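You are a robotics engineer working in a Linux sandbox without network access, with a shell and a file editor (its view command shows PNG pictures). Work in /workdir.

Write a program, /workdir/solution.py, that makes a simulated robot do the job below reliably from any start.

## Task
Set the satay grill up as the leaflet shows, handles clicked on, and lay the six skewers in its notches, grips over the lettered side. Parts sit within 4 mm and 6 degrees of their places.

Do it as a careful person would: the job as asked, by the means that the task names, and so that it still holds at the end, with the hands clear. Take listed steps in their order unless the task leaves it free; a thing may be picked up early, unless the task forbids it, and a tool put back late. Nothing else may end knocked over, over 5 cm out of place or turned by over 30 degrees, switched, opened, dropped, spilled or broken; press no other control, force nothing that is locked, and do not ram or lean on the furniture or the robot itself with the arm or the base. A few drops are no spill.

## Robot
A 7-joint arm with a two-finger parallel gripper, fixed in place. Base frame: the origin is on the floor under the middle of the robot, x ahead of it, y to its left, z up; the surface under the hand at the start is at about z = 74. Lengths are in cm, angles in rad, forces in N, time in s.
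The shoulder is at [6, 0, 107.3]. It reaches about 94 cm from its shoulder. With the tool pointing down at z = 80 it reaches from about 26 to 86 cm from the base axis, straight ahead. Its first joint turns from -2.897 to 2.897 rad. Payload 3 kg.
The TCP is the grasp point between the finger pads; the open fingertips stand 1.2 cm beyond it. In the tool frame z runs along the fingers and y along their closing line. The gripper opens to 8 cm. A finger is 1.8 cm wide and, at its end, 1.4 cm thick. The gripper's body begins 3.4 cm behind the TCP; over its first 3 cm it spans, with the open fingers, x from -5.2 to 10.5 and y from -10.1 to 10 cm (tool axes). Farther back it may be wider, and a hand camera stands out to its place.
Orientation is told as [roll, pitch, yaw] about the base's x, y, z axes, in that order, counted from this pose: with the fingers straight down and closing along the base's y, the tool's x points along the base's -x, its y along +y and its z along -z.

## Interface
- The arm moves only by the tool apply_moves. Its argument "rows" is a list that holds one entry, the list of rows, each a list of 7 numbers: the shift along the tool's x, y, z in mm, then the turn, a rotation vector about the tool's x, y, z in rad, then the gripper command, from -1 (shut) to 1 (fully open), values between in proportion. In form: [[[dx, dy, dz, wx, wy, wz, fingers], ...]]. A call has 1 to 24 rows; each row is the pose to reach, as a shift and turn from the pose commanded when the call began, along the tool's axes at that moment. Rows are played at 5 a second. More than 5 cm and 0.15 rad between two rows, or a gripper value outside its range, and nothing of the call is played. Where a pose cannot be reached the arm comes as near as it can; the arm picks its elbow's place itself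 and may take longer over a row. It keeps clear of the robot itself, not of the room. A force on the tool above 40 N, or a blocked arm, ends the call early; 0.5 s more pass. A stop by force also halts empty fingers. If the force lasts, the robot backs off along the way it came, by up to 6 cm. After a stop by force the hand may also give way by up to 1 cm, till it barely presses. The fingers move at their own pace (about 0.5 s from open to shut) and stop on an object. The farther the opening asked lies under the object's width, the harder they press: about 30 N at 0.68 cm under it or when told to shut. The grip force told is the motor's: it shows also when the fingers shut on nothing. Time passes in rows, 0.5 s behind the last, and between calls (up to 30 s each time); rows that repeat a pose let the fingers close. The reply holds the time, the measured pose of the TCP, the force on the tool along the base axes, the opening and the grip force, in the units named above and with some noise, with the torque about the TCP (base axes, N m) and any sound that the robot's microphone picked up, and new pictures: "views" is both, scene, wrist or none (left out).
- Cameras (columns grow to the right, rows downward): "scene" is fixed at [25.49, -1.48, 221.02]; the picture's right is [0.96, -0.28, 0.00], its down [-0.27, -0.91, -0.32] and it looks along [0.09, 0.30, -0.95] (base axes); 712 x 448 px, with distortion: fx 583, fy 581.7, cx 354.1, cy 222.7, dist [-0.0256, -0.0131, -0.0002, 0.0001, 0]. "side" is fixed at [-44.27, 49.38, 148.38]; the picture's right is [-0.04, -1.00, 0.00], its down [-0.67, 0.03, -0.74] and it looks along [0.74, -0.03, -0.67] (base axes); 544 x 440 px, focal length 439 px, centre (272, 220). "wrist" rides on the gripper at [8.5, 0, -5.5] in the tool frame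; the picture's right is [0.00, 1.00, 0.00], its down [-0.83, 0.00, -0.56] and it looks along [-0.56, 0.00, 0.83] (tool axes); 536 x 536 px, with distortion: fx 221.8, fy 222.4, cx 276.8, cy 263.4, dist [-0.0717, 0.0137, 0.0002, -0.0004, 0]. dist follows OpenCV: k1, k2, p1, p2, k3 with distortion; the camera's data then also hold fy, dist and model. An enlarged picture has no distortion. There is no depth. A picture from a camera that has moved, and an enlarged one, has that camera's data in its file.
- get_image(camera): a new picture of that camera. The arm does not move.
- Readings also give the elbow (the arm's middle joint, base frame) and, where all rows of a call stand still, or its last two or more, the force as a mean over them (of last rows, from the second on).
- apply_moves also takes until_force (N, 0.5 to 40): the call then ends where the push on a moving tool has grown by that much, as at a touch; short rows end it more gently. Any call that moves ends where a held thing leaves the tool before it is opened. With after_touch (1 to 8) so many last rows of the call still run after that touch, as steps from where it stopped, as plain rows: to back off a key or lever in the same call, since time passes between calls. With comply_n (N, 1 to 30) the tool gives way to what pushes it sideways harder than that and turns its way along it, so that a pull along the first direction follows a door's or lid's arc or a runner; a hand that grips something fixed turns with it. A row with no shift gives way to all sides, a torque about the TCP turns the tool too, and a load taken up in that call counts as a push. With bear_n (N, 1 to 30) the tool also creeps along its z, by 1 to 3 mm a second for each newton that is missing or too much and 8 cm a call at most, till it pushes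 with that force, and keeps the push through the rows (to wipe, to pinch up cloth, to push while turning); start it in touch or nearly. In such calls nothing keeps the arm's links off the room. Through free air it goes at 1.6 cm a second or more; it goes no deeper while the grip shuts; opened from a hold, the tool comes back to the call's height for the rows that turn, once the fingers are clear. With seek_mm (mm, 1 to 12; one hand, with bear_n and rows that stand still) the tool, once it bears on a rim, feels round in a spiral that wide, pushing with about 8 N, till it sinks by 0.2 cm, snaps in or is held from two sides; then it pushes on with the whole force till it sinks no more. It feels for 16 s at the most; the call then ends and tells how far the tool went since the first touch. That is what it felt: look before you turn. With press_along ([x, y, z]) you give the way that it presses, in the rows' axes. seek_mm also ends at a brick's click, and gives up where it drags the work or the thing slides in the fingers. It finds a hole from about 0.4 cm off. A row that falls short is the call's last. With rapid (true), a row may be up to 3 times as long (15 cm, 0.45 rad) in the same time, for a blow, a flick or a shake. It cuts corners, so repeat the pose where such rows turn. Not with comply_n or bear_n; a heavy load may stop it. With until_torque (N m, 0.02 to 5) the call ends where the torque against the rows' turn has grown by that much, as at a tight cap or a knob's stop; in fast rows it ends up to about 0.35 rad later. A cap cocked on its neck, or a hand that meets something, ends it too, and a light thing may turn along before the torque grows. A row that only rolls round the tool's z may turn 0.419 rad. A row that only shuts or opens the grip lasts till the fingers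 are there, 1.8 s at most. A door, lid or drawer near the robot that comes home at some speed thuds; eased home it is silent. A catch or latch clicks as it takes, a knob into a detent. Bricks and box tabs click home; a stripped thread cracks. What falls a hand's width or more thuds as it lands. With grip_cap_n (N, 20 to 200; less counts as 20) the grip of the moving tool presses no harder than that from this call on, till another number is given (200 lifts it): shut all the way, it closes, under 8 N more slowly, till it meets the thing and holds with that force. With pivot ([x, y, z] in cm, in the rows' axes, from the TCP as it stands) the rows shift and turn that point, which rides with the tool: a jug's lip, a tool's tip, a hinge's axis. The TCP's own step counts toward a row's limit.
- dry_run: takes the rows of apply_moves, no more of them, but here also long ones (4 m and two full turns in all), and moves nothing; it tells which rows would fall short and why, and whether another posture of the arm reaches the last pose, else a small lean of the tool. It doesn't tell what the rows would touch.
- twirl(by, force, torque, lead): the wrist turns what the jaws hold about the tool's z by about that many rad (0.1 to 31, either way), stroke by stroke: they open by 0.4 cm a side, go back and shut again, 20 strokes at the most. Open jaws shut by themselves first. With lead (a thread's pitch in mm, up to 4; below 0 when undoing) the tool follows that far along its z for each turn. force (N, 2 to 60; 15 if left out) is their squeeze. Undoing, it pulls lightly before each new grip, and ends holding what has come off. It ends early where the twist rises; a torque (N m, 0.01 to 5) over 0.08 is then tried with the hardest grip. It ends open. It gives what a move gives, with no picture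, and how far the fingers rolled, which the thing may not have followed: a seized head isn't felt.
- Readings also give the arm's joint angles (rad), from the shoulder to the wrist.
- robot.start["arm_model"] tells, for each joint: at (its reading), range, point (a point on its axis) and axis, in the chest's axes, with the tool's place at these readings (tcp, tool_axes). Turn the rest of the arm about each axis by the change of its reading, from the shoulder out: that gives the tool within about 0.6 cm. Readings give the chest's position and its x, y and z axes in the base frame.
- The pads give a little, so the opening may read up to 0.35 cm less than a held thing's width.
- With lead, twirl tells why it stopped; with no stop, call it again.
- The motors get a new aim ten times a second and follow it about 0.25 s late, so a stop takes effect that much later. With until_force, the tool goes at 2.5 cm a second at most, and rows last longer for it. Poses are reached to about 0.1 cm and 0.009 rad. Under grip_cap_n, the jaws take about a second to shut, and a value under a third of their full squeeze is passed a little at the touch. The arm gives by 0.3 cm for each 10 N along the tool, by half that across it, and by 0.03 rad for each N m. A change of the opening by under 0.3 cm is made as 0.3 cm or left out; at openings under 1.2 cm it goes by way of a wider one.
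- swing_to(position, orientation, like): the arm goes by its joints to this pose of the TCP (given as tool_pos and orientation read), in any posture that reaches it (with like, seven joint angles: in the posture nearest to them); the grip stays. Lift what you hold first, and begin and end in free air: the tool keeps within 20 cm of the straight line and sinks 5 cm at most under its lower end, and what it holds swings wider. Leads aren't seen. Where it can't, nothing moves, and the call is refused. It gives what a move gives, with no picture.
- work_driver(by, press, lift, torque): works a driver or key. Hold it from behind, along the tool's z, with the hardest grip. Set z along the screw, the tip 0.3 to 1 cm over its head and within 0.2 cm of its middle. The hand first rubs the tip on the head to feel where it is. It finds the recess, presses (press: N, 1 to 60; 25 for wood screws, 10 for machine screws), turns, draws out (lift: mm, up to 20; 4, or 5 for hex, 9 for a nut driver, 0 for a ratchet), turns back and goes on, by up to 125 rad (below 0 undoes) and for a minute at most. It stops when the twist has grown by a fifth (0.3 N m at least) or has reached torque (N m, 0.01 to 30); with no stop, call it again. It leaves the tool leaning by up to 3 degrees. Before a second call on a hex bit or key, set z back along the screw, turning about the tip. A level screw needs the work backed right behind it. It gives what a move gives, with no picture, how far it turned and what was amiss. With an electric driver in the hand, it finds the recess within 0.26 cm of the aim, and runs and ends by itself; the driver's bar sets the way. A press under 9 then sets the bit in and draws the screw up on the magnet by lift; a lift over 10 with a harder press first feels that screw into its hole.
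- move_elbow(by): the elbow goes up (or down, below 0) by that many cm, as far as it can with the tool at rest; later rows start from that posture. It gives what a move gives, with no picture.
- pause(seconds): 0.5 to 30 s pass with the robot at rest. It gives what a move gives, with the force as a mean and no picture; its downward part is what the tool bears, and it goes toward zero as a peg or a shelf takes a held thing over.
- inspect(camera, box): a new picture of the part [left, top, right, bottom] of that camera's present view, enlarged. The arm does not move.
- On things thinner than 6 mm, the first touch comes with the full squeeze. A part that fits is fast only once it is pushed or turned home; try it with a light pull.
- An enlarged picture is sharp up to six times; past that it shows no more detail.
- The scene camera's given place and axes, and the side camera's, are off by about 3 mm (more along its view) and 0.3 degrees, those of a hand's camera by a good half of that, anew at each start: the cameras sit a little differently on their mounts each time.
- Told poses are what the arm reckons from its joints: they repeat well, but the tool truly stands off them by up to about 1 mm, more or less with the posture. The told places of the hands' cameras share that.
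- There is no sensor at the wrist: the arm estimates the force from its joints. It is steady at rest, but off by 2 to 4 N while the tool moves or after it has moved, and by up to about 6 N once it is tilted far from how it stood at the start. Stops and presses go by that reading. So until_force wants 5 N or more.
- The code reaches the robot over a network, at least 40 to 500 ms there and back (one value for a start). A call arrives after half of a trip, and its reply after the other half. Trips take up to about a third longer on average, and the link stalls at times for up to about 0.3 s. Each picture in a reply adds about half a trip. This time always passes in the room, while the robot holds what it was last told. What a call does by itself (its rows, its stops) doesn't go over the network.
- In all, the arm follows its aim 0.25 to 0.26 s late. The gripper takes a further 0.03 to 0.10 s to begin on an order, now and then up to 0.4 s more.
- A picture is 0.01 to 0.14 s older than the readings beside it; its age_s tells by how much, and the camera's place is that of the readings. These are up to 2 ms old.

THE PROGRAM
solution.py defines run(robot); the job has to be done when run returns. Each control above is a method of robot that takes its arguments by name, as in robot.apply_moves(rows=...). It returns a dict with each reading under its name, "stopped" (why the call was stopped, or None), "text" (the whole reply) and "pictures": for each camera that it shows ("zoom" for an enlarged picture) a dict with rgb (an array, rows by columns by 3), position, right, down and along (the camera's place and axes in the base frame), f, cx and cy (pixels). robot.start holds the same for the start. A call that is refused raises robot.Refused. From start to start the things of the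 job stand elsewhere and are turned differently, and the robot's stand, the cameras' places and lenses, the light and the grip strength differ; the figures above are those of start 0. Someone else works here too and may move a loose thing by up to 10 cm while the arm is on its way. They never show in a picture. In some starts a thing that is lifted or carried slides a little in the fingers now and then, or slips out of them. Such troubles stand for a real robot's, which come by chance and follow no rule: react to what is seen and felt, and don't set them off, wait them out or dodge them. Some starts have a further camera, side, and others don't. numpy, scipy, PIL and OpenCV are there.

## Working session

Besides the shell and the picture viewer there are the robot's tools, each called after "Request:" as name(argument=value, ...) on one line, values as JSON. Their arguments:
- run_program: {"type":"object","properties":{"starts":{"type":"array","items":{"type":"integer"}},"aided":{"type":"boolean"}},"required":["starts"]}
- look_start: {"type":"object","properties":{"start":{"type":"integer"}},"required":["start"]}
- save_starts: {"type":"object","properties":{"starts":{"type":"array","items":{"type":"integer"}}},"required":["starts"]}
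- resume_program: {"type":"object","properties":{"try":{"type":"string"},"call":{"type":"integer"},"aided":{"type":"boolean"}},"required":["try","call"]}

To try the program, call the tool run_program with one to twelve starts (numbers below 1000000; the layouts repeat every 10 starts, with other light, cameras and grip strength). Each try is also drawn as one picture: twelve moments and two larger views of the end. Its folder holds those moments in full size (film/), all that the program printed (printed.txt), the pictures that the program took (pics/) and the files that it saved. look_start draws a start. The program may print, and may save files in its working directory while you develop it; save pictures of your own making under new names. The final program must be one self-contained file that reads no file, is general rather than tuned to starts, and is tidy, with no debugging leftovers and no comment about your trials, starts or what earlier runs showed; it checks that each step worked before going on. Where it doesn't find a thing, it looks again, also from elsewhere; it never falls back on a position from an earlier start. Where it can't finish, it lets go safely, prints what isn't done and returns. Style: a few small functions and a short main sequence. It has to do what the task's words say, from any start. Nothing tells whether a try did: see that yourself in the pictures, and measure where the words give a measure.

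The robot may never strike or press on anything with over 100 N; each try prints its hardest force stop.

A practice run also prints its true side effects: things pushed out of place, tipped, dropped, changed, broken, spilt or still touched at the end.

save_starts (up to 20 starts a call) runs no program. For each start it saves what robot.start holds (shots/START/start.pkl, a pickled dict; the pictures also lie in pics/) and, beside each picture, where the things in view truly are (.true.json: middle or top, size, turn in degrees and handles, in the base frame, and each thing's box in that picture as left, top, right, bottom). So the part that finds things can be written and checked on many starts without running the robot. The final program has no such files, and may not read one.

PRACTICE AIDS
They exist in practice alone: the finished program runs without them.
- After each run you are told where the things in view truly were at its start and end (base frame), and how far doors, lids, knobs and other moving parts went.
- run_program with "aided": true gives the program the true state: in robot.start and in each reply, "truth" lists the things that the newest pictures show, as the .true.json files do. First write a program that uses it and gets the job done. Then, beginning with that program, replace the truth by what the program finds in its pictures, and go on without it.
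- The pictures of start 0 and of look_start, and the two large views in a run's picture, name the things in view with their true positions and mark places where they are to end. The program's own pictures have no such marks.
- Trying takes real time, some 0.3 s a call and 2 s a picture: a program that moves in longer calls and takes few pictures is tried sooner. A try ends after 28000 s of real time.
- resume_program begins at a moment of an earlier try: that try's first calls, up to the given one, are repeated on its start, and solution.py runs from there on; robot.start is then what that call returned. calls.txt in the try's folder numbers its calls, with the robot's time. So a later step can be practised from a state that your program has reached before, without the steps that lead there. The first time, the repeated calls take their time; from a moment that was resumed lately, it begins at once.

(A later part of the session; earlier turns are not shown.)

Request:
run_program(starts=[60,61,62,63,64,65,67,69], aided=true)

```text
start 60: the program ran to its end; ended at 201 s after 97 calls; force stops 0; side effects: none; picture: runs/026_start60/film.png
truly, at the start (base frame, cm): grill firebox middle [39.8, 41.1, 79.1], turned -46.0 degrees; fire grate middle [20.2, 57.0, 76.2], turned 46.0 degrees; charcoal log middle [9.3, 65.1, 75.7], turned 103.0 degrees; charcoal log middle [36.2, 80.6, 75.7], turned 87.0 degrees; charcoal log middle [12.3, 75.1, 75.7], turned -147.0 degrees; charcoal log middle [23.5, 80.1, 75.7], turned 25.0 degrees; notched rail middle [27.5, 29.0, 76.3], turned -41.0 degrees; notched rail middle [30.3, 32.3, 76.3], turned -41.0 degrees; shrimp skewer middle [47.5, 7.2, 75.4], turned -123.0 degrees; vegetable skewer middle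 [72.4, 19.7, 75.6], turned -150.0 degrees; shrimp skewer middle [56.6, 9.7, 75.5], turned 45.0 degrees; shrimp skewer middle [60.2, 13.3, 75.5], turned 45.0 degrees; vegetable skewer middle [67.7, 38.6, 74.8], turned -143.0 degrees; shrimp skewer middle [63.8, 16.9, 75.5], turned 45.0 degrees; grill handle middle [-5.2, 65.8, 75.2], turned -88.0 degrees; grill handle middle [3.4, 53.8, 75.2], turned 150.0 degrees
truly, at the end (base frame, cm): grill firebox middle [39.8, 41.1, 79.1], turned -46.0 degrees; fire grate middle [17.1, 61.3, 76.2], turned 26.0 degrees; charcoal log middle [9.1, 65.5, 75.7], turned 109.0 degrees; charcoal log middle [36.2, 80.6, 75.7], turned 87.0 degrees; charcoal log middle [12.3, 75.1, 75.7], turned -147.0 degrees; charcoal log middle [23.5, 80.1, 75.7], turned 25.0 degrees; notched rail middle [14.6, 41.5, 77.5], turned -55.0 degrees; notched rail middle [19.3, 41.4, 76.3], turned -41.0 degrees; shrimp skewer middle [47.5, 7.2, 75.4], turned -123.0 degrees; vegetable skewer middle [72.4, 19.7, 75.6], turned -150.0 degrees; shrimp skewer middle [56.6, 9.7, 75.5], turned 45.0 degrees; shrimp skewer middle [60.2, 13.3, 75.5], turned 45.0 degrees; vegetable skewer middle [67.7, 38.6, 74.8], turned -143.0 degrees; shrimp skewer middle [63.8, 16.9, 75.5], turned 45.0 degrees; grill handle middle [-5.0, 65.4, 75.2], turned -90.0 degrees; grill handle middle [1.5, 54.4, 75.2], turned 175.0 degrees
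[('d rail', 77.5, 0), ('d rail', 76.3, 0), ('handle', 75.2, 0), ('handle', 75.2, 0)]

start 61: the program ran to its end; ended at 208 s after 97 calls; force stops 0; side effects: none; picture: runs/026_start61/film.png
truly, at the start (base frame, cm): grill firebox middle [55.6, 33.3, 79.1], turned -47.0 degrees; fire grate middle [35.1, 54.7, 76.2], turned 60.0 degrees; charcoal log middle [18.4, 62.1, 75.7], turned -41.0 degrees; charcoal log middle [37.6, 77.8, 75.7], turned -71.0 degrees; charcoal log middle [22.8, 72.0, 75.7], turned 49.0 degrees; charcoal log middle [55.1, 50.7, 75.7], turned -134.0 degrees; notched rail middle [42.3, 22.3, 76.3], turned -46.0 degrees; notched rail middle [45.4, 25.4, 76.3], turned -46.0 degrees; shrimp skewer middle [64.1, -4.0, 75.1], turned -128.0 degrees; vegetable skewer middle [81.6, 13.4, 75.6], turned 45.0 degrees; shrimp skewer middle [70.7, 2.6, 75.5], turned 45.0 degrees; shrimp skewer middle [74.4, 6.2, 75.5], turned 45.0 degrees; vegetable skewer middle [86.1, 15.3, 75.6], turned -132.0 degrees; shrimp skewer middle [78.0, 9.8, 75.5], turned 45.0 degrees; grill handle middle [9.9, 56.2, 75.2], turned 31.0 degrees; grill handle middle [18.1, 44.9, 75.2], turned 59.0 degrees
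truly, at the end (base frame, cm): grill firebox middle [55.6, 33.3, 79.1], turned -47.0 degrees; fire grate middle [33.1, 59.8, 76.2], turned 44.0 degrees; charcoal log middle [18.4, 62.2, 75.7], turned -41.0 degrees; charcoal log middle [37.6, 77.8, 75.7], turned -71.0 degrees; charcoal log middle [22.8, 72.0, 75.7], turned 49.0 degrees; charcoal log middle [55.1, 50.7, 75.7], turned -134.0 degrees; notched rail middle [30.1, 36.8, 76.3], turned -46.0 degrees; notched rail middle [34.3, 38.6, 76.3], turned -45.0 degrees; shrimp skewer middle [64.1, -4.0, 75.1], turned -128.0 degrees; vegetable skewer middle [81.6, 13.4, 75.6], turned 45.0 degrees; shrimp skewer middle [70.7, 2.6, 75.5], turned 45.0 degrees; shrimp skewer middle [74.4, 6.2, 75.5], turned 45.0 degrees; vegetable skewer middle [86.1, 15.3, 75.6], turned -132.0 degrees; shrimp skewer middle [78.0, 9.8, 75.5], turned 45.0 degrees; grill handle middle [19.5, 57.0, 75.2], turned -24.0 degrees; grill handle middle [19.5, 45.2, 75.1], turned 28.0 degrees
[('d rail', 76.3, 0), ('d rail', 76.3, 0), ('handle', 75.2, 0), ('handle', 75.1, 90)]

start 62: the program ran to its end; ended at 231 s after 102 calls; force stops 0; side effects: none; picture: runs/026_start62/film.png
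truly, at the start (base frame, cm): grill firebox middle [46.8, 34.4, 79.1], turned -51.0 degrees; fire grate middle [28.2, 53.8, 76.2], turned 49.0 degrees; charcoal log middle [5.3, 55.6, 75.7], turned -61.0 degrees; charcoal log middle [43.1, 79.4, 75.7], turned -140.0 degrees; charcoal log middle [37.4, 74.4, 75.7], turned -138.0 degrees; charcoal log middle [58.0, 48.3, 75.7], turned 3.0 degrees; notched rail middle [37.1, 17.5, 76.3], turned -50.0 degrees; notched rail middle [40.5, 20.3, 76.3], turned -50.0 degrees; shrimp skewer middle [58.3, -5.4, 75.1], turned -142.0 degrees; vegetable skewer middle [75.6, 11.9, 75.6], turned 40.0 degrees; shrimp skewer middle [63.8, 2.1, 75.5], turned 40.0 degrees; shrimp skewer middle [67.7, 5.4, 75.5], turned 40.0 degrees; vegetable skewer middle [72.3, 37.4, 74.8], turned -136.0 degrees; shrimp skewer middle [71.7, 8.6, 75.5], turned 40.0 degrees; grill handle middle [16.0, 39.3, 75.2], turned 79.0 degrees; grill handle middle [17.9, 60.5, 75.2], turned 118.0 degrees
truly, at the end (base frame, cm): grill firebox middle [46.8, 34.4, 79.1], turned -51.0 degrees; fire grate middle [28.2, 53.8, 76.2], turned 49.0 degrees; charcoal log middle [5.3, 55.6, 75.7], turned -61.0 degrees; charcoal log middle [43.1, 79.4, 75.7], turned -140.0 degrees; charcoal log middle [37.4, 74.4, 75.7], turned -138.0 degrees; charcoal log middle [58.0, 48.3, 75.7], turned 3.0 degrees; notched rail middle [17.2, 34.2, 76.3], turned -50.0 degrees; notched rail middle [20.6, 37.1, 76.3], turned -50.0 degrees; shrimp skewer middle [58.3, -5.4, 75.1], turned -142.0 degrees; vegetable skewer middle [75.6, 11.9, 75.6], turned 40.0 degrees; shrimp skewer middle [63.8, 2.1, 75.5], turned 40.0 degrees; shrimp skewer middle [67.7, 5.4, 75.5], turned 40.0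 degrees; vegetable skewer middle [72.3, 37.4, 74.8], turned -136.0 degrees; shrimp skewer middle [71.7, 8.6, 75.5], turned 40.0 degrees; grill handle middle [8.0, 46.6, 75.2], turned 77.0 degrees; grill handle middle [18.9, 60.0, 75.2], turned 119.0 degrees
[('d rail', 76.3, 0), ('d rail', 76.3, 0), ('handle', 75.2, 0), ('handle', 75.2, 0)]

start 63: the program ran to its end; ended at 188 s after 95 calls; force stops 0; side effects: none; picture: runs/026_start63/film.png
truly, at the start (base frame, cm): grill firebox middle [52.0, 14.6, 79.1], turned -92.0 degrees; fire grate middle [53.0, 41.7, 76.2], turned 0.0 degrees; charcoal log middle [44.5, 60.5, 75.7], turned -143.0 degrees; charcoal log middle [71.4, 32.0, 75.7], turned 77.0 degrees; charcoal log middle [56.3, 57.9, 75.7], turned -175.0 degrees; charcoal log middle [66.7, 57.7, 75.7], turned 74.0 degrees; notched rail middle [35.3, 18.3, 76.3], turned -91.0 degrees; notched rail middle [39.7, 18.2, 76.3], turned -91.0 degrees; shrimp skewer middle [36.0, -12.8, 75.5], turned 2.0 degrees; vegetable skewer middle [69.2, 13.7, 74.8], turned -163.0 degrees; shrimp skewer middle [42.3, -18.3, 75.5], turned -3.0 degrees; shrimp skewer middle [47.4, -18.5, 75.5], turned -3.0 degrees; vegetable skewer middle [60.3, -21.4, 75.6], turned 2.0 degrees; shrimp skewer middle [52.5, -18.7, 75.5], turned -3.0 degrees; grill handle middle [34.4, 48.6, 75.2], turned -21.0 degrees; grill handle middle [33.1, 63.1, 75.2], turned 53.0 degrees
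truly, at the end (base frame, cm): grill firebox middle [52.0, 14.6, 79.1], turned -92.0 degrees; fire grate middle [53.7, 46.0, 76.2], turned -17.0 degrees; charcoal log middle [44.5, 60.5, 75.7], turned -143.0 degrees; charcoal log middle [71.4, 32.0, 75.7], turned 77.0 degrees; charcoal log middle [56.3, 57.9, 75.7], turned -175.0 degrees; charcoal log middle [66.7, 57.7, 75.7], turned 74.0 degrees; notched rail middle [35.2, 35.2, 76.3], turned -92.0 degrees; notched rail middle [39.5, 30.2, 76.3], turned -92.0 degrees; shrimp skewer middle [36.0, -12.8, 75.5], turned 2.0 degrees; vegetable skewer middle [69.2, 13.7, 74.8], turned -163.0 degrees; shrimp skewer middle [42.3, -18.3, 75.5], turned -3.0 degrees; shrimp skewer middle [47.4, -18.5, 75.5], turned -3.0 degrees; vegetable skewer middle [60.3, -21.4, 75.6], turned 2.0 degrees; shrimp skewer middle [52.5, -18.7, 75.5], turned -3.0 degrees; grill handle middle [33.8, 48.8, 75.2], turned -24.0 degrees; grill handle middle [32.9, 63.1, 75.2], turned 50.0 degrees
[('d rail', 76.3, 0), ('d rail', 76.3, 0), ('handle', 75.2, 0), ('handle', 75.2, 0)]

start 64: the program ran to its end; ended at 174 s after 88 calls; force stops 0; side effects: none; picture: runs/026_start64/film.png
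truly, at the start (base frame, cm): grill firebox middle [58.7, 22.5, 79.1], turned -41.0 degrees; fire grate middle [37.7, 39.0, 76.2], turned 48.0 degrees; charcoal log middle [16.9, 55.0, 75.7], turned -80.0 degrees; charcoal log middle [42.0, 71.8, 75.7], turned -67.0 degrees; charcoal log middle [33.5, 63.1, 75.7], turned 123.0 degrees; charcoal log middle [29.2, 50.2, 75.7], turned -68.0 degrees; notched rail middle [42.2, 8.3, 76.3], turned -49.0 degrees; notched rail middle [45.5, 11.2, 76.3], turned -49.0 degrees; shrimp skewer middle [61.3, -14.3, 75.2], turned -135.0 degrees; vegetable skewer middle [82.6, -1.9, 75.6], turned 45.0 degrees; shrimp skewer middle [71.8, -12.7, 75.5], turned 45.0 degrees; shrimp skewer middle [75.4, -9.1, 75.5], turned 45.0 degrees; vegetable skewer middle [86.2, 1.7, 75.6], turned 45.0 degrees; shrimp skewer middle [79.0, -5.5, 75.5], turned 45.0 degrees; grill handle middle [13.9, 40.1, 75.2], turned -78.0 degrees; grill handle middle [25.9, 24.2, 75.2], turned -106.0 degrees
truly, at the end (base frame, cm): grill firebox middle [58.7, 22.5, 79.1], turned -41.0 degrees; fire grate middle [37.7, 39.0, 76.2], turned 48.0 degrees; charcoal log middle [16.9, 55.0, 75.7], turned -80.0 degrees; charcoal log middle [42.0, 71.8, 75.7], turned -67.0 degrees; charcoal log middle [33.5, 63.1, 75.7], turned 123.0 degrees; charcoal log middle [29.2, 50.2, 75.7], turned -68.0 degrees; notched rail middle [42.1, 8.3, 76.3], turned -49.0 degrees; notched rail middle [45.5, 11.2, 76.3], turned -49.0 degrees; shrimp skewer middle [61.3, -14.3, 75.2], turned -135.0 degrees; vegetable skewer middle [82.6, -1.9, 75.6], turned 45.0 degrees; shrimp skewer middle [71.8, -12.7, 75.5], turned 45.0 degrees; shrimp skewer middle [75.4, -9.1, 75.5], turned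 45.0 degrees; vegetable skewer middle [86.2, 1.7, 75.6], turned 45.0 degrees; shrimp skewer middle [79.0, -5.5, 75.5], turned 45.0 degrees; grill handle middle [13.8, 40.5, 75.2], turned -70.0 degrees; grill handle middle [25.2, 24.5, 75.2], turned -109.0 degrees
[('d rail', 76.3, 0), ('d rail', 76.3, 0), ('handle', 75.2, 0), ('handle', 75.2, 0)]

start 65: the program ran to its end; ended at 224 s after 102 calls; force stops 0; side effects: none; picture: runs/026_start65/film.png
truly, at the start (base frame, cm): grill firebox middle [47.7, 41.4, 79.1], turned -40.0 degrees; fire grate middle [31.5, 60.9, 76.2], turned 46.0 degrees; charcoal log middle [5.0, 70.5, 75.7], turned -13.0 degrees; charcoal log middle [19.4, 74.0, 75.7], turned -112.0 degrees; charcoal log middle [51.2, 59.7, 75.7], turned -41.0 degrees; charcoal log middle [44.1, 78.2, 75.7], turned -141.0 degrees; notched rail middle [33.6, 29.8, 76.3], turned -44.0 degrees; notched rail middle [36.6, 33.0, 76.3], turned -44.0 degrees; shrimp skewer middle [60.2, 1.9, 75.5], turned 45.0 degrees; vegetable skewer middle [74.5, 16.4, 75.6], turned 45.0 degrees; shrimp skewer middle [63.8, 5.6, 75.5], turned 45.0 degrees; shrimp skewer middle [67.3, 9.2, 75.5], turned 45.0 degrees; vegetable skewer middle [82.7, 22.6, 75.4], turned -103.0 degrees; shrimp skewer middle [70.9, 12.8, 75.5], turned 45.0 degrees; grill handle middle [9.2, 56.0, 75.2], turned 76.0 degrees; grill handle middle [18.1, 43.9, 75.2], turned 54.0 degrees
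truly, at the end (base frame, cm): grill firebox middle [47.7, 41.4, 79.1], turned -40.0 degrees; fire grate middle [31.5, 60.9, 76.2], turned 46.0 degrees; charcoal log middle [5.0, 70.5, 75.7], turned -13.0 degrees; charcoal log middle [19.4, 74.0, 75.7], turned -112.0 degrees; charcoal log middle [51.2, 59.7, 75.7], turned -41.0 degrees; charcoal log middle [44.1, 78.2, 75.7], turned -141.0 degrees; notched rail middle [21.6, 41.4, 78.4], turned -56.0 degrees; notched rail middle [22.8, 44.5, 76.3], turned -43.0 degrees; shrimp skewer middle [60.2, 1.9, 75.5], turned 45.0 degrees; vegetable skewer middle [74.5, 16.4, 75.6], turned 45.0 degrees; shrimp skewer middle [63.8, 5.6, 75.5], turned 45.0 degrees; shrimp skewer middle [67.3, 9.2, 75.5], turned 45.0 degrees; vegetable skewer middle [82.7, 22.6, 75.4], turned -103.0 degrees; shrimp skewer middle [70.9, 12.8, 75.5], turned 45.0 degrees; grill handle middle [8.7, 55.4, 75.2], turned 70.0 degrees; grill handle middle [6.2, 53.3, 75.2], turned 56.0 degrees
[('d rail', 78.4, 7), ('d rail', 76.3, 0), ('handle', 75.2, 0), ('handle', 75.2, 0)]

start 67: the program ran to its end; ended at 162 s after 90 calls; force stops 0; side effects: none; picture: runs/026_start67/film.png
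truly, at the start (base frame, cm): grill firebox middle [41.3, 49.9, 79.1], turned -36.0 degrees; fire grate middle [19.9, 65.1, 76.2], turned 44.0 degrees; charcoal log middle [-0.3, 80.8, 75.7], turned 137.0 degrees; charcoal log middle [16.7, 78.6, 75.7], turned 50.0 degrees; charcoal log middle [45.9, 65.3, 75.7], turned -144.0 degrees; charcoal log middle [30.0, 83.1, 75.7], turned 132.0 degrees; notched rail middle [28.7, 35.7, 76.3], turned -45.0 degrees; notched rail middle [31.8, 38.8, 76.3], turned -45.0 degrees; shrimp skewer middle [46.1, 13.1, 74.7], turned 46.0 degrees; vegetable skewer middle [68.1, 29.3, 75.6], turned 51.0 degrees; shrimp skewer middle [58.3, 13.1, 75.5], turned -129.0 degrees; shrimp skewer middle [61.7, 21.4, 75.5], turned 51.0 degrees; vegetable skewer middle [74.7, 31.7, 75.6], turned -138.0 degrees; shrimp skewer middle [64.9, 25.4, 75.5], turned 51.0 degrees; grill handle middle [2.3, 64.5, 75.2], turned 83.0 degrees; grill handle middle [10.4, 48.2, 75.2], turned -137.0 degrees
truly, at the end (base frame, cm): grill firebox middle [41.3, 49.9, 79.1], turned -36.0 degrees; fire grate middle [19.9, 65.1, 76.2], turned 44.0 degrees; charcoal log middle [-0.3, 80.8, 75.7], turned 137.0 degrees; charcoal log middle [16.7, 78.6, 75.7], turned 50.0 degrees; charcoal log middle [45.9, 65.3, 75.7], turned -144.0 degrees; charcoal log middle [30.0, 83.1, 75.7], turned 132.0 degrees; notched rail middle [28.6, 35.6, 76.3], turned -45.0 degrees; notched rail middle [31.8, 38.8, 76.3], turned -45.0 degrees; shrimp skewer middle [46.1, 13.1, 74.7], turned 46.0 degrees; vegetable skewer middle [68.1, 29.3, 75.6], turned 51.0 degrees; shrimp skewer middle [58.3, 13.1, 75.5], turned -129.0 degrees; shrimp skewer middle [61.7, 21.4, 75.5], turned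 51.0 degrees; vegetable skewer middle [74.7, 31.7, 75.6], turned -138.0 degrees; shrimp skewer middle [64.9, 25.4, 75.5], turned 51.0 degrees; grill handle middle [7.1, 64.5, 75.5], turned 66.0 degrees; grill handle middle [19.1, 48.0, 75.1], turned -119.0 degrees
[('d rail', 76.3, 0), ('d rail', 76.3, 0), ('handle', 75.5, 5), ('handle', 75.1, 90)]

start 69: the program ran to its end; ended at 209 s after 98 calls; force stops 0; side effects: none; picture: runs/026_start69/film.png
truly, at the start (base frame, cm): grill firebox middle [39.6, 45.7, 79.1], turned 137.0 degrees; fire grate middle [15.9, 58.4, 76.2], turned 41.0 degrees; charcoal log middle [-11.6, 60.9, 75.7], turned 38.0 degrees; charcoal log middle [-1.9, 75.0, 75.7], turned 41.0 degrees; charcoal log middle [35.2, 78.9, 75.7], turned 78.0 degrees; charcoal log middle [17.1, 80.9, 75.7], turned -49.0 degrees; notched rail middle [23.8, 24.9, 76.3], turned -44.0 degrees; notched rail middle [26.9, 28.0, 76.3], turned -44.0 degrees; shrimp skewer middle [46.9, 5.8, 75.5], turned 45.0 degrees; vegetable skewer middle [61.2, 20.3, 75.6], turned 45.0 degrees; shrimp skewer middle [50.5, 9.4, 75.5], turned 45.0 degrees; shrimp skewer middle [54.0, 13.0, 75.5], turned 45.0 degrees; vegetable skewer middle [75.8, 29.5, 74.9], turned 101.0 degrees; shrimp skewer middle [57.6, 16.7, 75.5], turned 45.0 degrees; grill handle middle [6.2, 63.3, 75.2], turned 143.0 degrees; grill handle middle [21.5, 41.7, 75.2], turned -137.0 degrees
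truly, at the end (base frame, cm): grill firebox middle [39.6, 45.7, 79.1], turned 137.0 degrees; fire grate middle [15.9, 58.4, 76.2], turned 41.0 degrees; charcoal log middle [-11.6, 60.9, 75.7], turned 38.0 degrees; charcoal log middle [-1.9, 75.0, 75.7], turned 41.0 degrees; charcoal log middle [35.2, 78.9, 75.7], turned 78.0 degrees; charcoal log middle [17.1, 80.9, 75.7], turned -49.0 degrees; notched rail middle [23.8, 24.8, 76.3], turned -44.0 degrees; notched rail middle [26.9, 28.0, 76.3], turned -44.0 degrees; shrimp skewer middle [46.9, 5.8, 75.5], turned 45.0 degrees; vegetable skewer middle [61.2, 20.3, 75.6], turned 45.0 degrees; shrimp skewer middle [50.5, 9.4, 75.5], turned 45.0 degrees; shrimp skewer middle [54.0, 13.0, 75.5], turned 45.0 degrees; vegetable skewer middle [75.8, 29.5, 74.9], turned 101.0 degrees; shrimp skewer middle [57.6, 16.7, 75.5], turned 45.0 degrees; grill handle middle [6.2, 63.2, 75.2], turned 141.0 degrees; grill handle middle [14.8, 41.6, 75.2], turned -136.0 degrees
[('d rail', 76.3, 0), ('d rail', 76.3, 0), ('handle', 75.2, 0), ('handle', 75.2, 0)]
```

```bash
cd /workdir; ls; ls src tmp; wc -l src/*.py; cat tmp/build.sh; cat src/a_geometry.py src/b_parts.py
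```

```text
old
pics
runs
shots
solution.py
src
start0
tmp
src:
a_geometry.py
b_parts.py
c_seeing.py
d_arm.py
e_bench.py
f_plans.py
g_job.py

tmp:
a.png
b.png
build.sh
c.png
chain.py
dev.py
devtail.py
ed.py
elbow.py
exp1.py
exp2.py
exp3.py
exp4.py
exp5.py
exp6.py
inhand.py
lg.sh
lib0.py
logs.py
m1.png
m2.png
mk.py
mont.py
o1
o1.txt
o2
o2.txt
p_4.png
p_above.png
p_leaf.png
pics.py
plan20.png
plan21.png
plan22.png
plan23.png
plan24.png
plan25.png
plan26.png
plan27.png
plan28.png
plan29.png
plan_view.py
rev.py
stats.py
sum.sh
t1.py
t10.py
t11.py
t12.py
t13.py
t14.py
t15.py
t16.py
t17.py
t18.py
t2.py
t20.py
t21.py
t22.py
t23.py
t24.py
t25.py
t3.py
t4.py
t5.py
t6.py
t7.py
t8.py
t9.py
things20.pkl
things21.pkl
things22.pkl
things23.pkl
things24.pkl
things25.pkl
things26.pkl
things27.pkl
things28.pkl
things29.pkl
tri.py
x_drop.py
  171 src/a_geometry.py
  192 src/b_parts.py
  267 src/c_seeing.py
  120 src/d_arm.py
  338 src/e_bench.py
   97 src/f_plans.py
  229 src/g_job.py
 1414 total
cd /workdir && cat src/[a-y]_*.py tmp/devtail.py > solution.py && python -c "import ast;ast.parse(open('solution.py').read())"
"""Sets up the satay grill: handles, grate, charcoal, rails and skewers, in the leaflet's order.

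Lengths are in cm, angles in rad, poses are 4 x 4 matrices in the base frame.
"""
import itertools
from dataclasses import dataclass, field
from functools import lru_cache

import cv2
import numpy as np
from numpy.linalg import inv, norm
from scipy import ndimage
from scipy.spatial import ConvexHull
from scipy.spatial.transform import Rotation

PI = np.pi
DEG = PI / 180


class Trouble(Exception):
    """A step did not go as planned."""


# ---------------------------------------------------------------- poses

def pose(x=0.0, y=0.0, z=0.0, yaw=0.0, pitch=0.0, roll=0.0):
    T = np.eye(4)
    T[:3, :3] = Rotation.from_euler('xyz', [roll, pitch, yaw]).as_matrix()
    T[:3, 3] = x, y, z
    return T


def step_pose(step):
    """The pose made of a shift and a rotation vector."""
    T = np.eye(4)
    T[:3, :3] = Rotation.from_rotvec(step[3:]).as_matrix()
    T[:3, 3] = step[:3]
    return T


def step_between(A, B):
    """The shift and rotation vector that lead from A to B, in A's axes."""
    D = inv(A) @ B
    return np.r_[D[:3, 3], Rotation.from_matrix(D[:3, :3]).as_rotvec()]


def shifted(T, x=0.0, y=0.0, z=0.0):
    S = T.copy()
    S[:3, 3] += x, y, z
    return S


def apply(T, points):
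    return np.asarray(points, float) @ T[:3, :3].T + T[:3, 3]


def heading(T):
    return np.arctan2(T[1, 0], T[0, 0])


def level(T):
    return pose(*T[:3, 3], heading(T))


def wrap(angle):
    return (angle + PI) % (2 * PI) - PI


def unit(v):
    return v / (norm(v, axis=-1, keepdims=True) + 1e-12)


def distance(A, B):
    return norm(A[:2, 3] - B[:2, 3])


# ---------------------------------------------------------------- shapes

@dataclass
class Solid:
    """The convex hull of some corners, grown by a radius."""
    corners: np.ndarray
    material: str
    radius: float = 0.0
    traced: bool = True


def span(extent):
    return (-extent, extent) if np.isscalar(extent) else sorted(extent)


def block(x, y, z, material, radius=0.0, traced=True):
    """A block; each extent is a pair of limits or a half width."""
    limits = [(low + radius, high - radius) for low, high in map(span, (x, y, z))]
    return Solid(np.array(list(itertools.product(*limits))), material, radius, traced)


def prism(outline, axis, extent, material, radius=0.0, traced=True):
    corners = [np.insert(np.array(point, float), axis, end) for point in outline for end in span(extent)]
    return Solid(np.array(corners), material, radius, traced)


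class Shape:
    """Convex solids, with the points along their edges that are looked for in pictures."""

    def __init__(self, solids, spacing=0.4):
        self.solids = solids
        self.materials = np.array([solid.material for solid in solids])
        self.corners = np.vstack([solid.corners for solid in solids])
        planes, samples, skin = [], [], []
        for index, solid in enumerate(solids):
            hull = ConvexHull(solid.corners)
            for a, b in {pair for face in hull.simplices for pair in itertools.combinations(sorted(face), 2)}:
                skin.append(np.linspace(*hull.points[[a, b]], int(norm(hull.points[a] - hull.points[b]) / 0.9) + 2))
            planes.append(np.unique(hull.equations.round(6), axis=0) - [0, 0, 0, solid.radius])
            if solid.traced:
                samples += [[*row, solid.radius, index] for row in self.edge_samples(hull, spacing)]
        most = max(map(len, planes))
        self.planes = np.array([np.resize(faces, (most, 4)) for faces in planes])
        self.samples = np.array(samples).reshape(-1, 14)
        self.skin = np.unique(np.vstack(skin).round(1), axis=0)

    @staticmethod
    def edge_samples(hull, spacing):
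        """Rows of a point, its edge's direction and the normals of the two faces there."""
        for a, neighbours in enumerate(hull.neighbors):
            for b in neighbours:
                normal_a, normal_b = hull.equations[[a, b], :3]
                if a > b or normal_a @ normal_b > 0.9999:
                    continue
                start, end = hull.points[np.intersect1d(hull.simplices[a], hull.simplices[b])]
                length = norm(end - start)
                count = int(np.ceil(length / spacing)) if length > 0.15 else 0
                for share in (np.arange(count) + 0.5) / max(count, 1):
                    yield [*(start + share * (end - start)), *unit(end - start), *normal_a, *normal_b]

    def entries(self, T, eye, points):
        """Where the rays from the eye enter each solid: 1 is at the point, infinity a miss."""
        back = inv(T)
        eye = apply(back, eye)
        rate = np.einsum('nc,skc->nsk', apply(back, points) - eye, self.planes[..., :3]) + 1e-12
        crossing = -(self.planes[..., :3] @ eye + self.planes[..., 3]) / rate
        enter = np.where(rate < 0, crossing, 0).max(axis=2)
        leave = np.where(rate > 0, crossing, np.inf).min(axis=2)
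        return np.where((0 < enter) & (enter < leave), enter, np.inf)

    def outline(self, T, eye, others=()):
        """Visible silhouette points (on charcoal also creases), with their directions, normals and materials."""
        point = apply(T, self.samples[:, :3])
        along, normal_a, normal_b = (self.samples[:, i:i + 3] @ T[:3, :3].T for i in (3, 6, 9))
        ray = point - eye
        facing_a, facing_b = (-(normal * unit(ray)).sum(1) for normal in (normal_a, normal_b))
        owner = self.samples[:, 13].astype(int)
        crease = (np.minimum(facing_a, facing_b) > 0.15) & (self.materials[owner] == 'charcoal')
        keep = ((facing_a > 0) != (facing_b > 0)) | crease
        keep &= np.abs((unit(ray) * along).sum(1)) < 0.97
        keep &= (np.maximum(facing_a, facing_b) > 0.35) | (self.materials[owner] != 'teal')
        out = unit(np.cross(along, ray))
        out *= np.sign((out * (normal_a + normal_b)).sum(1))[:, None]
        point, along, out = (point + self.samples[:, 12:13] * out)[keep], along[keep], out[keep]
        owner, material = owner[keep], np.where(crease, 'crease', self.materials[owner])[keep]
        entry = self.entries(T, eye, point + 0.12 * out)
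        entry[np.arange(len(owner)), owner] = np.inf
        nearest, backdrop = entry.min(axis=1), self.materials[entry.argmin(axis=1)]
        keep = (nearest > 0.99) & (np.isinf(nearest) | (backdrop != material) | (material == 'steel'))
        for shape, place in others:
            for aside in (-0.1, 0.2):
                entry = shape.entries(place, eye, point + aside * out)
                blends = np.isfinite(entry[:, shape.materials == 'black']).any(axis=1) & (material == 'black')
                keep &= (entry.min(axis=1) > 1.02) & ~blends
        return point[keep], along[keep], out[keep], material[keep]


# ---------------------------------------------------------------- the kit

# The firebox: origin on the table, x along it, the lettered side towards -y.
TABLE = 74.0
LENGTH, WIDTH, WALL, FLOOR, RIM = 14.5, 7.3, 0.4, 2.0, 10.0
TAB, PEG_TOP, PEG_X, PEG_Y = 6.45, 7.85, 16.3, 2.4
LEDGE, SLOT_FLOOR, SLOT_Y = 4.2, 8.2, 6.32
NOTCHES = 4.5 * (np.arange(6) - 2.5)
NOTCH_FLOOR = 2.7
SIDES = (-1, 1)
STAND_SLOTS = [pose(0, 2.2 * side, 0.5) for side in SIDES]
BOARD_SIZE = (12.3, 15.3, 0.8)


def firebox_shape():
    solids = []
    for side in SIDES:
        for x, y in ((LENGTH, (side * (WIDTH - WALL), side * WIDTH)), ((side * (LENGTH - WALL), side * LENGTH), WIDTH)):
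            solids += [block(x, y, (RIM - 0.02, RIM), 'teal'), block(x, y, (FLOOR, RIM - 0.02), 'lining', traced=False)]
        solids += [block(LENGTH, (side * (WIDTH - 0.02), side * WIDTH), (FLOOR, RIM), 'teal'),
                   block((side * (LENGTH - 0.02), side * LENGTH), WIDTH, (FLOOR, RIM), 'teal'),
                   block((side * LENGTH, side * 17.5), 3.5, (TAB - 0.3, TAB), 'steel', traced=False)]
        solids += [block((side * 12.7, side * (LENGTH - WALL)), (end * 5.8, end * (WIDTH - WALL)), (7.7, RIM + 0.2),
                         'steel', traced=False) for end in SIDES]
    return Shape(solids + [block(LENGTH, WIDTH, (FLOOR, FLOOR + 1), 'lining', traced=False)], 0.8)


def grate_shape():
    bars = [block((x - 0.35, x + 0.35), 13.8, (0, 0.6), 'black', 0.05) for x in (-5.0, -1.67, 1.67, 5.0)]
    ribs = [block(5.4, (y - half, y + half), (0, 1.35), 'black', 0.1)
            for y, half in ((-11.9, 0.3), (-6.6, 0.3), (0, 0.55), (6.6, 0.3), (11.9, 0.3))]
    return Shape(bars + ribs + [block(2.0, 0.5, (1.0, 4.5), 'black', 0.2)], 0.7)


def rail_shape():
    solids = [block(13.95, 0.15, (0, NOTCH_FLOOR), 'steel')]
    for left, right in zip(np.r_[-14.67, NOTCHES], np.r_[NOTCHES, 14.67]):
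        tooth = [(max(left + 0.4, -13.95), NOTCH_FLOOR), (left + 0.72, 3.6), (right - 0.72, 3.6),
                 (min(right - 0.4, 13.95), NOTCH_FLOOR)]
        solids += [prism(tooth, 1, 0.15, 'steel'), block((left + 0.72, right - 0.72), 0.15, (3.59, 3.6), 'steel')]
    return Shape(solids + [block((x - 0.4, x + 0.4), 0.15, (2.69, NOTCH_FLOOR), 'steel') for x in NOTCHES])


def skewer_shape(food_width, food_height):
    """Origin on the stick in the middle of the food, x towards the tip."""
    point = [(8.4, -0.28), (8.4, 0.28), (9.2, 0.1), (9.2, -0.1)]
    return Shape([block((-13.88, -9.25), 0.68, 0.58, 'brown', 0.25), block((-9.25, 8.4), 0.28, 0.1, 'bamboo'),
                  prism(point, 2, 0.1, 'bamboo'), block(5.15, food_width / 2, food_height / 2, 'food', traced=False)], 0.3)


@lru_cache(64)
def hand_shape(opening):
    """The hand in the tool's frame."""
    solids = [prism([(-2.0, -3.4), (2.0, -3.4), (2.7, -10.6), (-2.7, -10.6)], 1, 10.2, 'white'),
              block((-5.2, -2.0), 1.7, (-8.2, -4.5), 'white'),
              prism([(9.4, -4.6), (10.9, -6.6), (9.0, -8.0), (7.6, -6.0)], 1, 1.6, 'camera'),
              block(4.6, (-9.2, 9.2), (-14.5, -10.6), 'white')]
    for side in SIDES:
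        inner, outer = side * opening / 2, side * (opening / 2 + 1.4)
        shank = [(inner + side * 0.8, -0.55), (outer, -0.55), (outer + side * 1.1, -2.3),
                 (outer + side * 1.1, -3.4), (inner + side * 0.8, -3.4)]
        solids += [block(0.9, (inner, outer), (-0.55, 1.2), 'black'), prism(shank, 0, 1.05, 'white')]
    for solid in solids:
        solid.traced = False
    return Shape(solids)


def leaflet_shape():
    """The leaning sheet and the wall behind it; origin under the sheet's lower edge."""
    return Shape([prism([(0, 0), (14.9, 25.7), (16, 25.7), (16, 0)], 0, 21, 'paper'),
                  block(70, (16, 30), (0, 27), 'paper', traced=False)], 1.5)


def log_shape():
    return Shape([prism([(1.95 * np.cos(a), 1.7 + 1.95 * np.sin(a)) for a in np.arange(6) * PI / 3], 0, 4.25, 'charcoal')], 0.3)


def handle_shape():
    return Shape([block(4.2, 1.1, (0, 1.35), 'brown'), block(4.2, 1.1, (1.3, 2.4), 'brown', 0.25)], 0.25)


def stand_shape():
    return Shape([block(9, 4, (0, 0.5), 'wood'), *(block((side * 7, side * 9), 4, (0, 1.5), 'wood') for side in SIDES)])


@dataclass(frozen=True)
class Patch:
    """Seen from above at height z, the material fills the rectangles inside and is absent from those outside."""
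    material: str
    z: float
    inside: tuple
    outside: tuple


def ring(x, y, width):
    """Four rectangles round one of half widths x and y."""
    return (*(((side * x, side * (x + width)), y) for side in SIDES),
            *((x + width, (side * y, side * (y + width))) for side in SIDES))


def stripes(places, half_width, y):
    return tuple(((x - half_width, x + half_width), y) for x in places)


def leaflet_patches():
    """Three rows of drawings and the title."""
    rows = [Patch('ink', 1.73 * y, stripes((-13.6, 0, 13.6), 3, (y - 0.8, y + 0.8)),
                  stripes((-19.9, -6.8, 6.8, 19.9), 1, (y - 1, y + 1))) for y in (2.35, 6.5, 10.8)]
    return rows + [Patch('ink', 24.3, stripes([-11.5], 8.5, (13.7, 14.4)), stripes([9.5], 9.5, (13.7, 14.4)))]


def skewer_patches(food):
    return [Patch('brown', 1.6, stripes([-11.6], 2.2, 0.5), (((-14, -9.2), (1.1, 1.9)), ((-14, -9.2), (-1.9, -1.1)))),
            Patch('food', 1.8, ((5, 1.2),), ((8, (2.0, 2.6)), (8, (-2.6, -2.0)), *stripes((-6.4, 6.4), 0.6, 2))),
            Patch(food, 1.8, stripes((-3.75, 3.75), 1.25, 1.2), ())]


@dataclass(frozen=True)
class Hold:
    """How a part is pinched: its width and top there, the fingertips' height, and the choices of place and angle.

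    The fingers open by `release` to let it go; `ledges` are further places (x, z) where it may be pressed on.
    They close to `shut`, with at most `force` newtons.
    """
    width: float
    top: float
    tips: float
    along: tuple = (0.0,)
    pitches: tuple = (0.0,)
    yaws: tuple = (0.0, PI)
    release: float = 1.2
    ledges: tuple = ()
    shut: float = 0.0
    force: float = 200.0


@dataclass(eq=False)
class Kind:
    """A kind of thing; it looks the same again after a turn by `period`, and its origin rests `rest` above its support."""
    name: str
    count: int
    shape: Shape
    patches: list
    hold: Hold = None
    period: float = PI
    rest: float = 0.0


SKEWER_HOLD = Hold(1.4, 0.58, -0.55, (-11.0, -10.2, -12.6), (0.0, 15 * DEG, -15 * DEG, 30 * DEG),
                   ledges=((-7.2, 0.1), (7.2, 0.1)), shut=1.03, force=20.0)
FIREBOX = Kind('firebox', 1, firebox_shape(), [Patch('wood', RIM, ((13.8, 6.6),), ring(14.4, 7.2, 1.2))])
LEAFLET = Kind('leaflet', 1, leaflet_shape(), leaflet_patches(), period=2 * PI)
BOARD = Kind('board', 1, Shape([block(*BOARD_SIZE[:2], (0, BOARD_SIZE[2]), 'white')], 0.8),
             [Patch('white', 0.8, ring(10.8, 13.8, 1.2), ring(12.7, 15.7, 1.2))])
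STAND = Kind('rail stand', 1, stand_shape(), [Patch('wood', 0.8, ((8.7, 3.7),), ring(9.7, 4.7, 1.5))],
             Hold(2.0, 1.5, 0.7, (8.0, -8.0), yaws=(PI / 2, -PI / 2)))
HANDLE = Kind('handle', 2, handle_shape(), [Patch('brown', 1.3, ((4.0, 1.0),), ring(4.8, 1.9, 1.0))],
              Hold(2.2, 2.4, 1.2, (0.0, -2.0, 2.0), release=0.3))
GRATE = Kind('grate', 1, grate_shape(),
             [Patch('black', 0.5, stripes((-5.0, -1.67, 1.67, 5.0), 0.35, 13.5), stripes((-6.7, -3.33, 0, 3.33, 6.7), 0.5, 13.5))],
             Hold(1.0, 4.5, 2.8, pitches=(0.0, 15 * DEG)))
LOG = Kind('log', 4, log_shape(), [Patch('black', 1.8, ((4.0, 1.6),), ring(4.9, 2.5, 0.8))],
           Hold(3.9, 3.4, 1.2, (0.0, -3.3, 3.3), release=0.3))
RAIL = Kind('rail', 2, rail_shape(), [], Hold(0.3, 3.6, 2.3))
SHRIMP = Kind('shrimp skewer', 4, skewer_shape(3.3, 1.4), skewer_patches('orange'), SKEWER_HOLD, 2 * PI, 0.7)
VEGETABLE = Kind('vegetable skewer', 2, skewer_shape(2.9, 1.7), skewer_patches('green'), SKEWER_HOLD, 2 * PI, 0.8)


@dataclass(eq=False)
class Seat:
    """A place in the firebox; its part goes in by the poses in `way`, is let go `drop` above it and may look `play` off."""
    kind: Kind
    place: np.ndarray
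    drop: float = 0.05
    play: float = 0.3
    way: tuple = ()


def skewer_seats(*notches):
    return [Seat(VEGETABLE if i % 3 == 1 else SHRIMP, pose(NOTCHES[i], 0, SLOT_FLOOR + NOTCH_FLOOR + 0.15, PI / 2), play=0.25)
            for i in notches]


HANDLE_SEATS = [Seat(HANDLE, pose(side * PEG_X, 0, TAB, PI / 2), RIM + 0.12 - TAB - HANDLE.hold.tips) for side in SIDES]
GRATE_SEATS = [Seat(GRATE, pose(0, 0, LEDGE, PI / 2))]
LOG_SEATS = [Seat(LOG, pose(side * x, 0, LEDGE + 0.6, PI / 2), drop) for x, drop in ((9.33, 0.05), (3.85, 1.1)) for side in SIDES]
END_FIRST = (*(pose(x, 0, z, pitch=3.5 * DEG) for x, z in ((-0.45, 3.4), (-0.45, 1.85), (0.25, 1.85))), pose(0.15, 0, 1.2))
RAIL_SEATS = [Seat(RAIL, pose(0, side * SLOT_Y, SLOT_FLOOR), play=0.6, way=END_FIRST) for side in SIDES]
SKEWER_SEATS = skewer_seats(1, 0, 2, 4, 3, 5)
SEATS = HANDLE_SEATS + GRATE_SEATS + LOG_SEATS + RAIL_SEATS + SKEWER_SEATS
```

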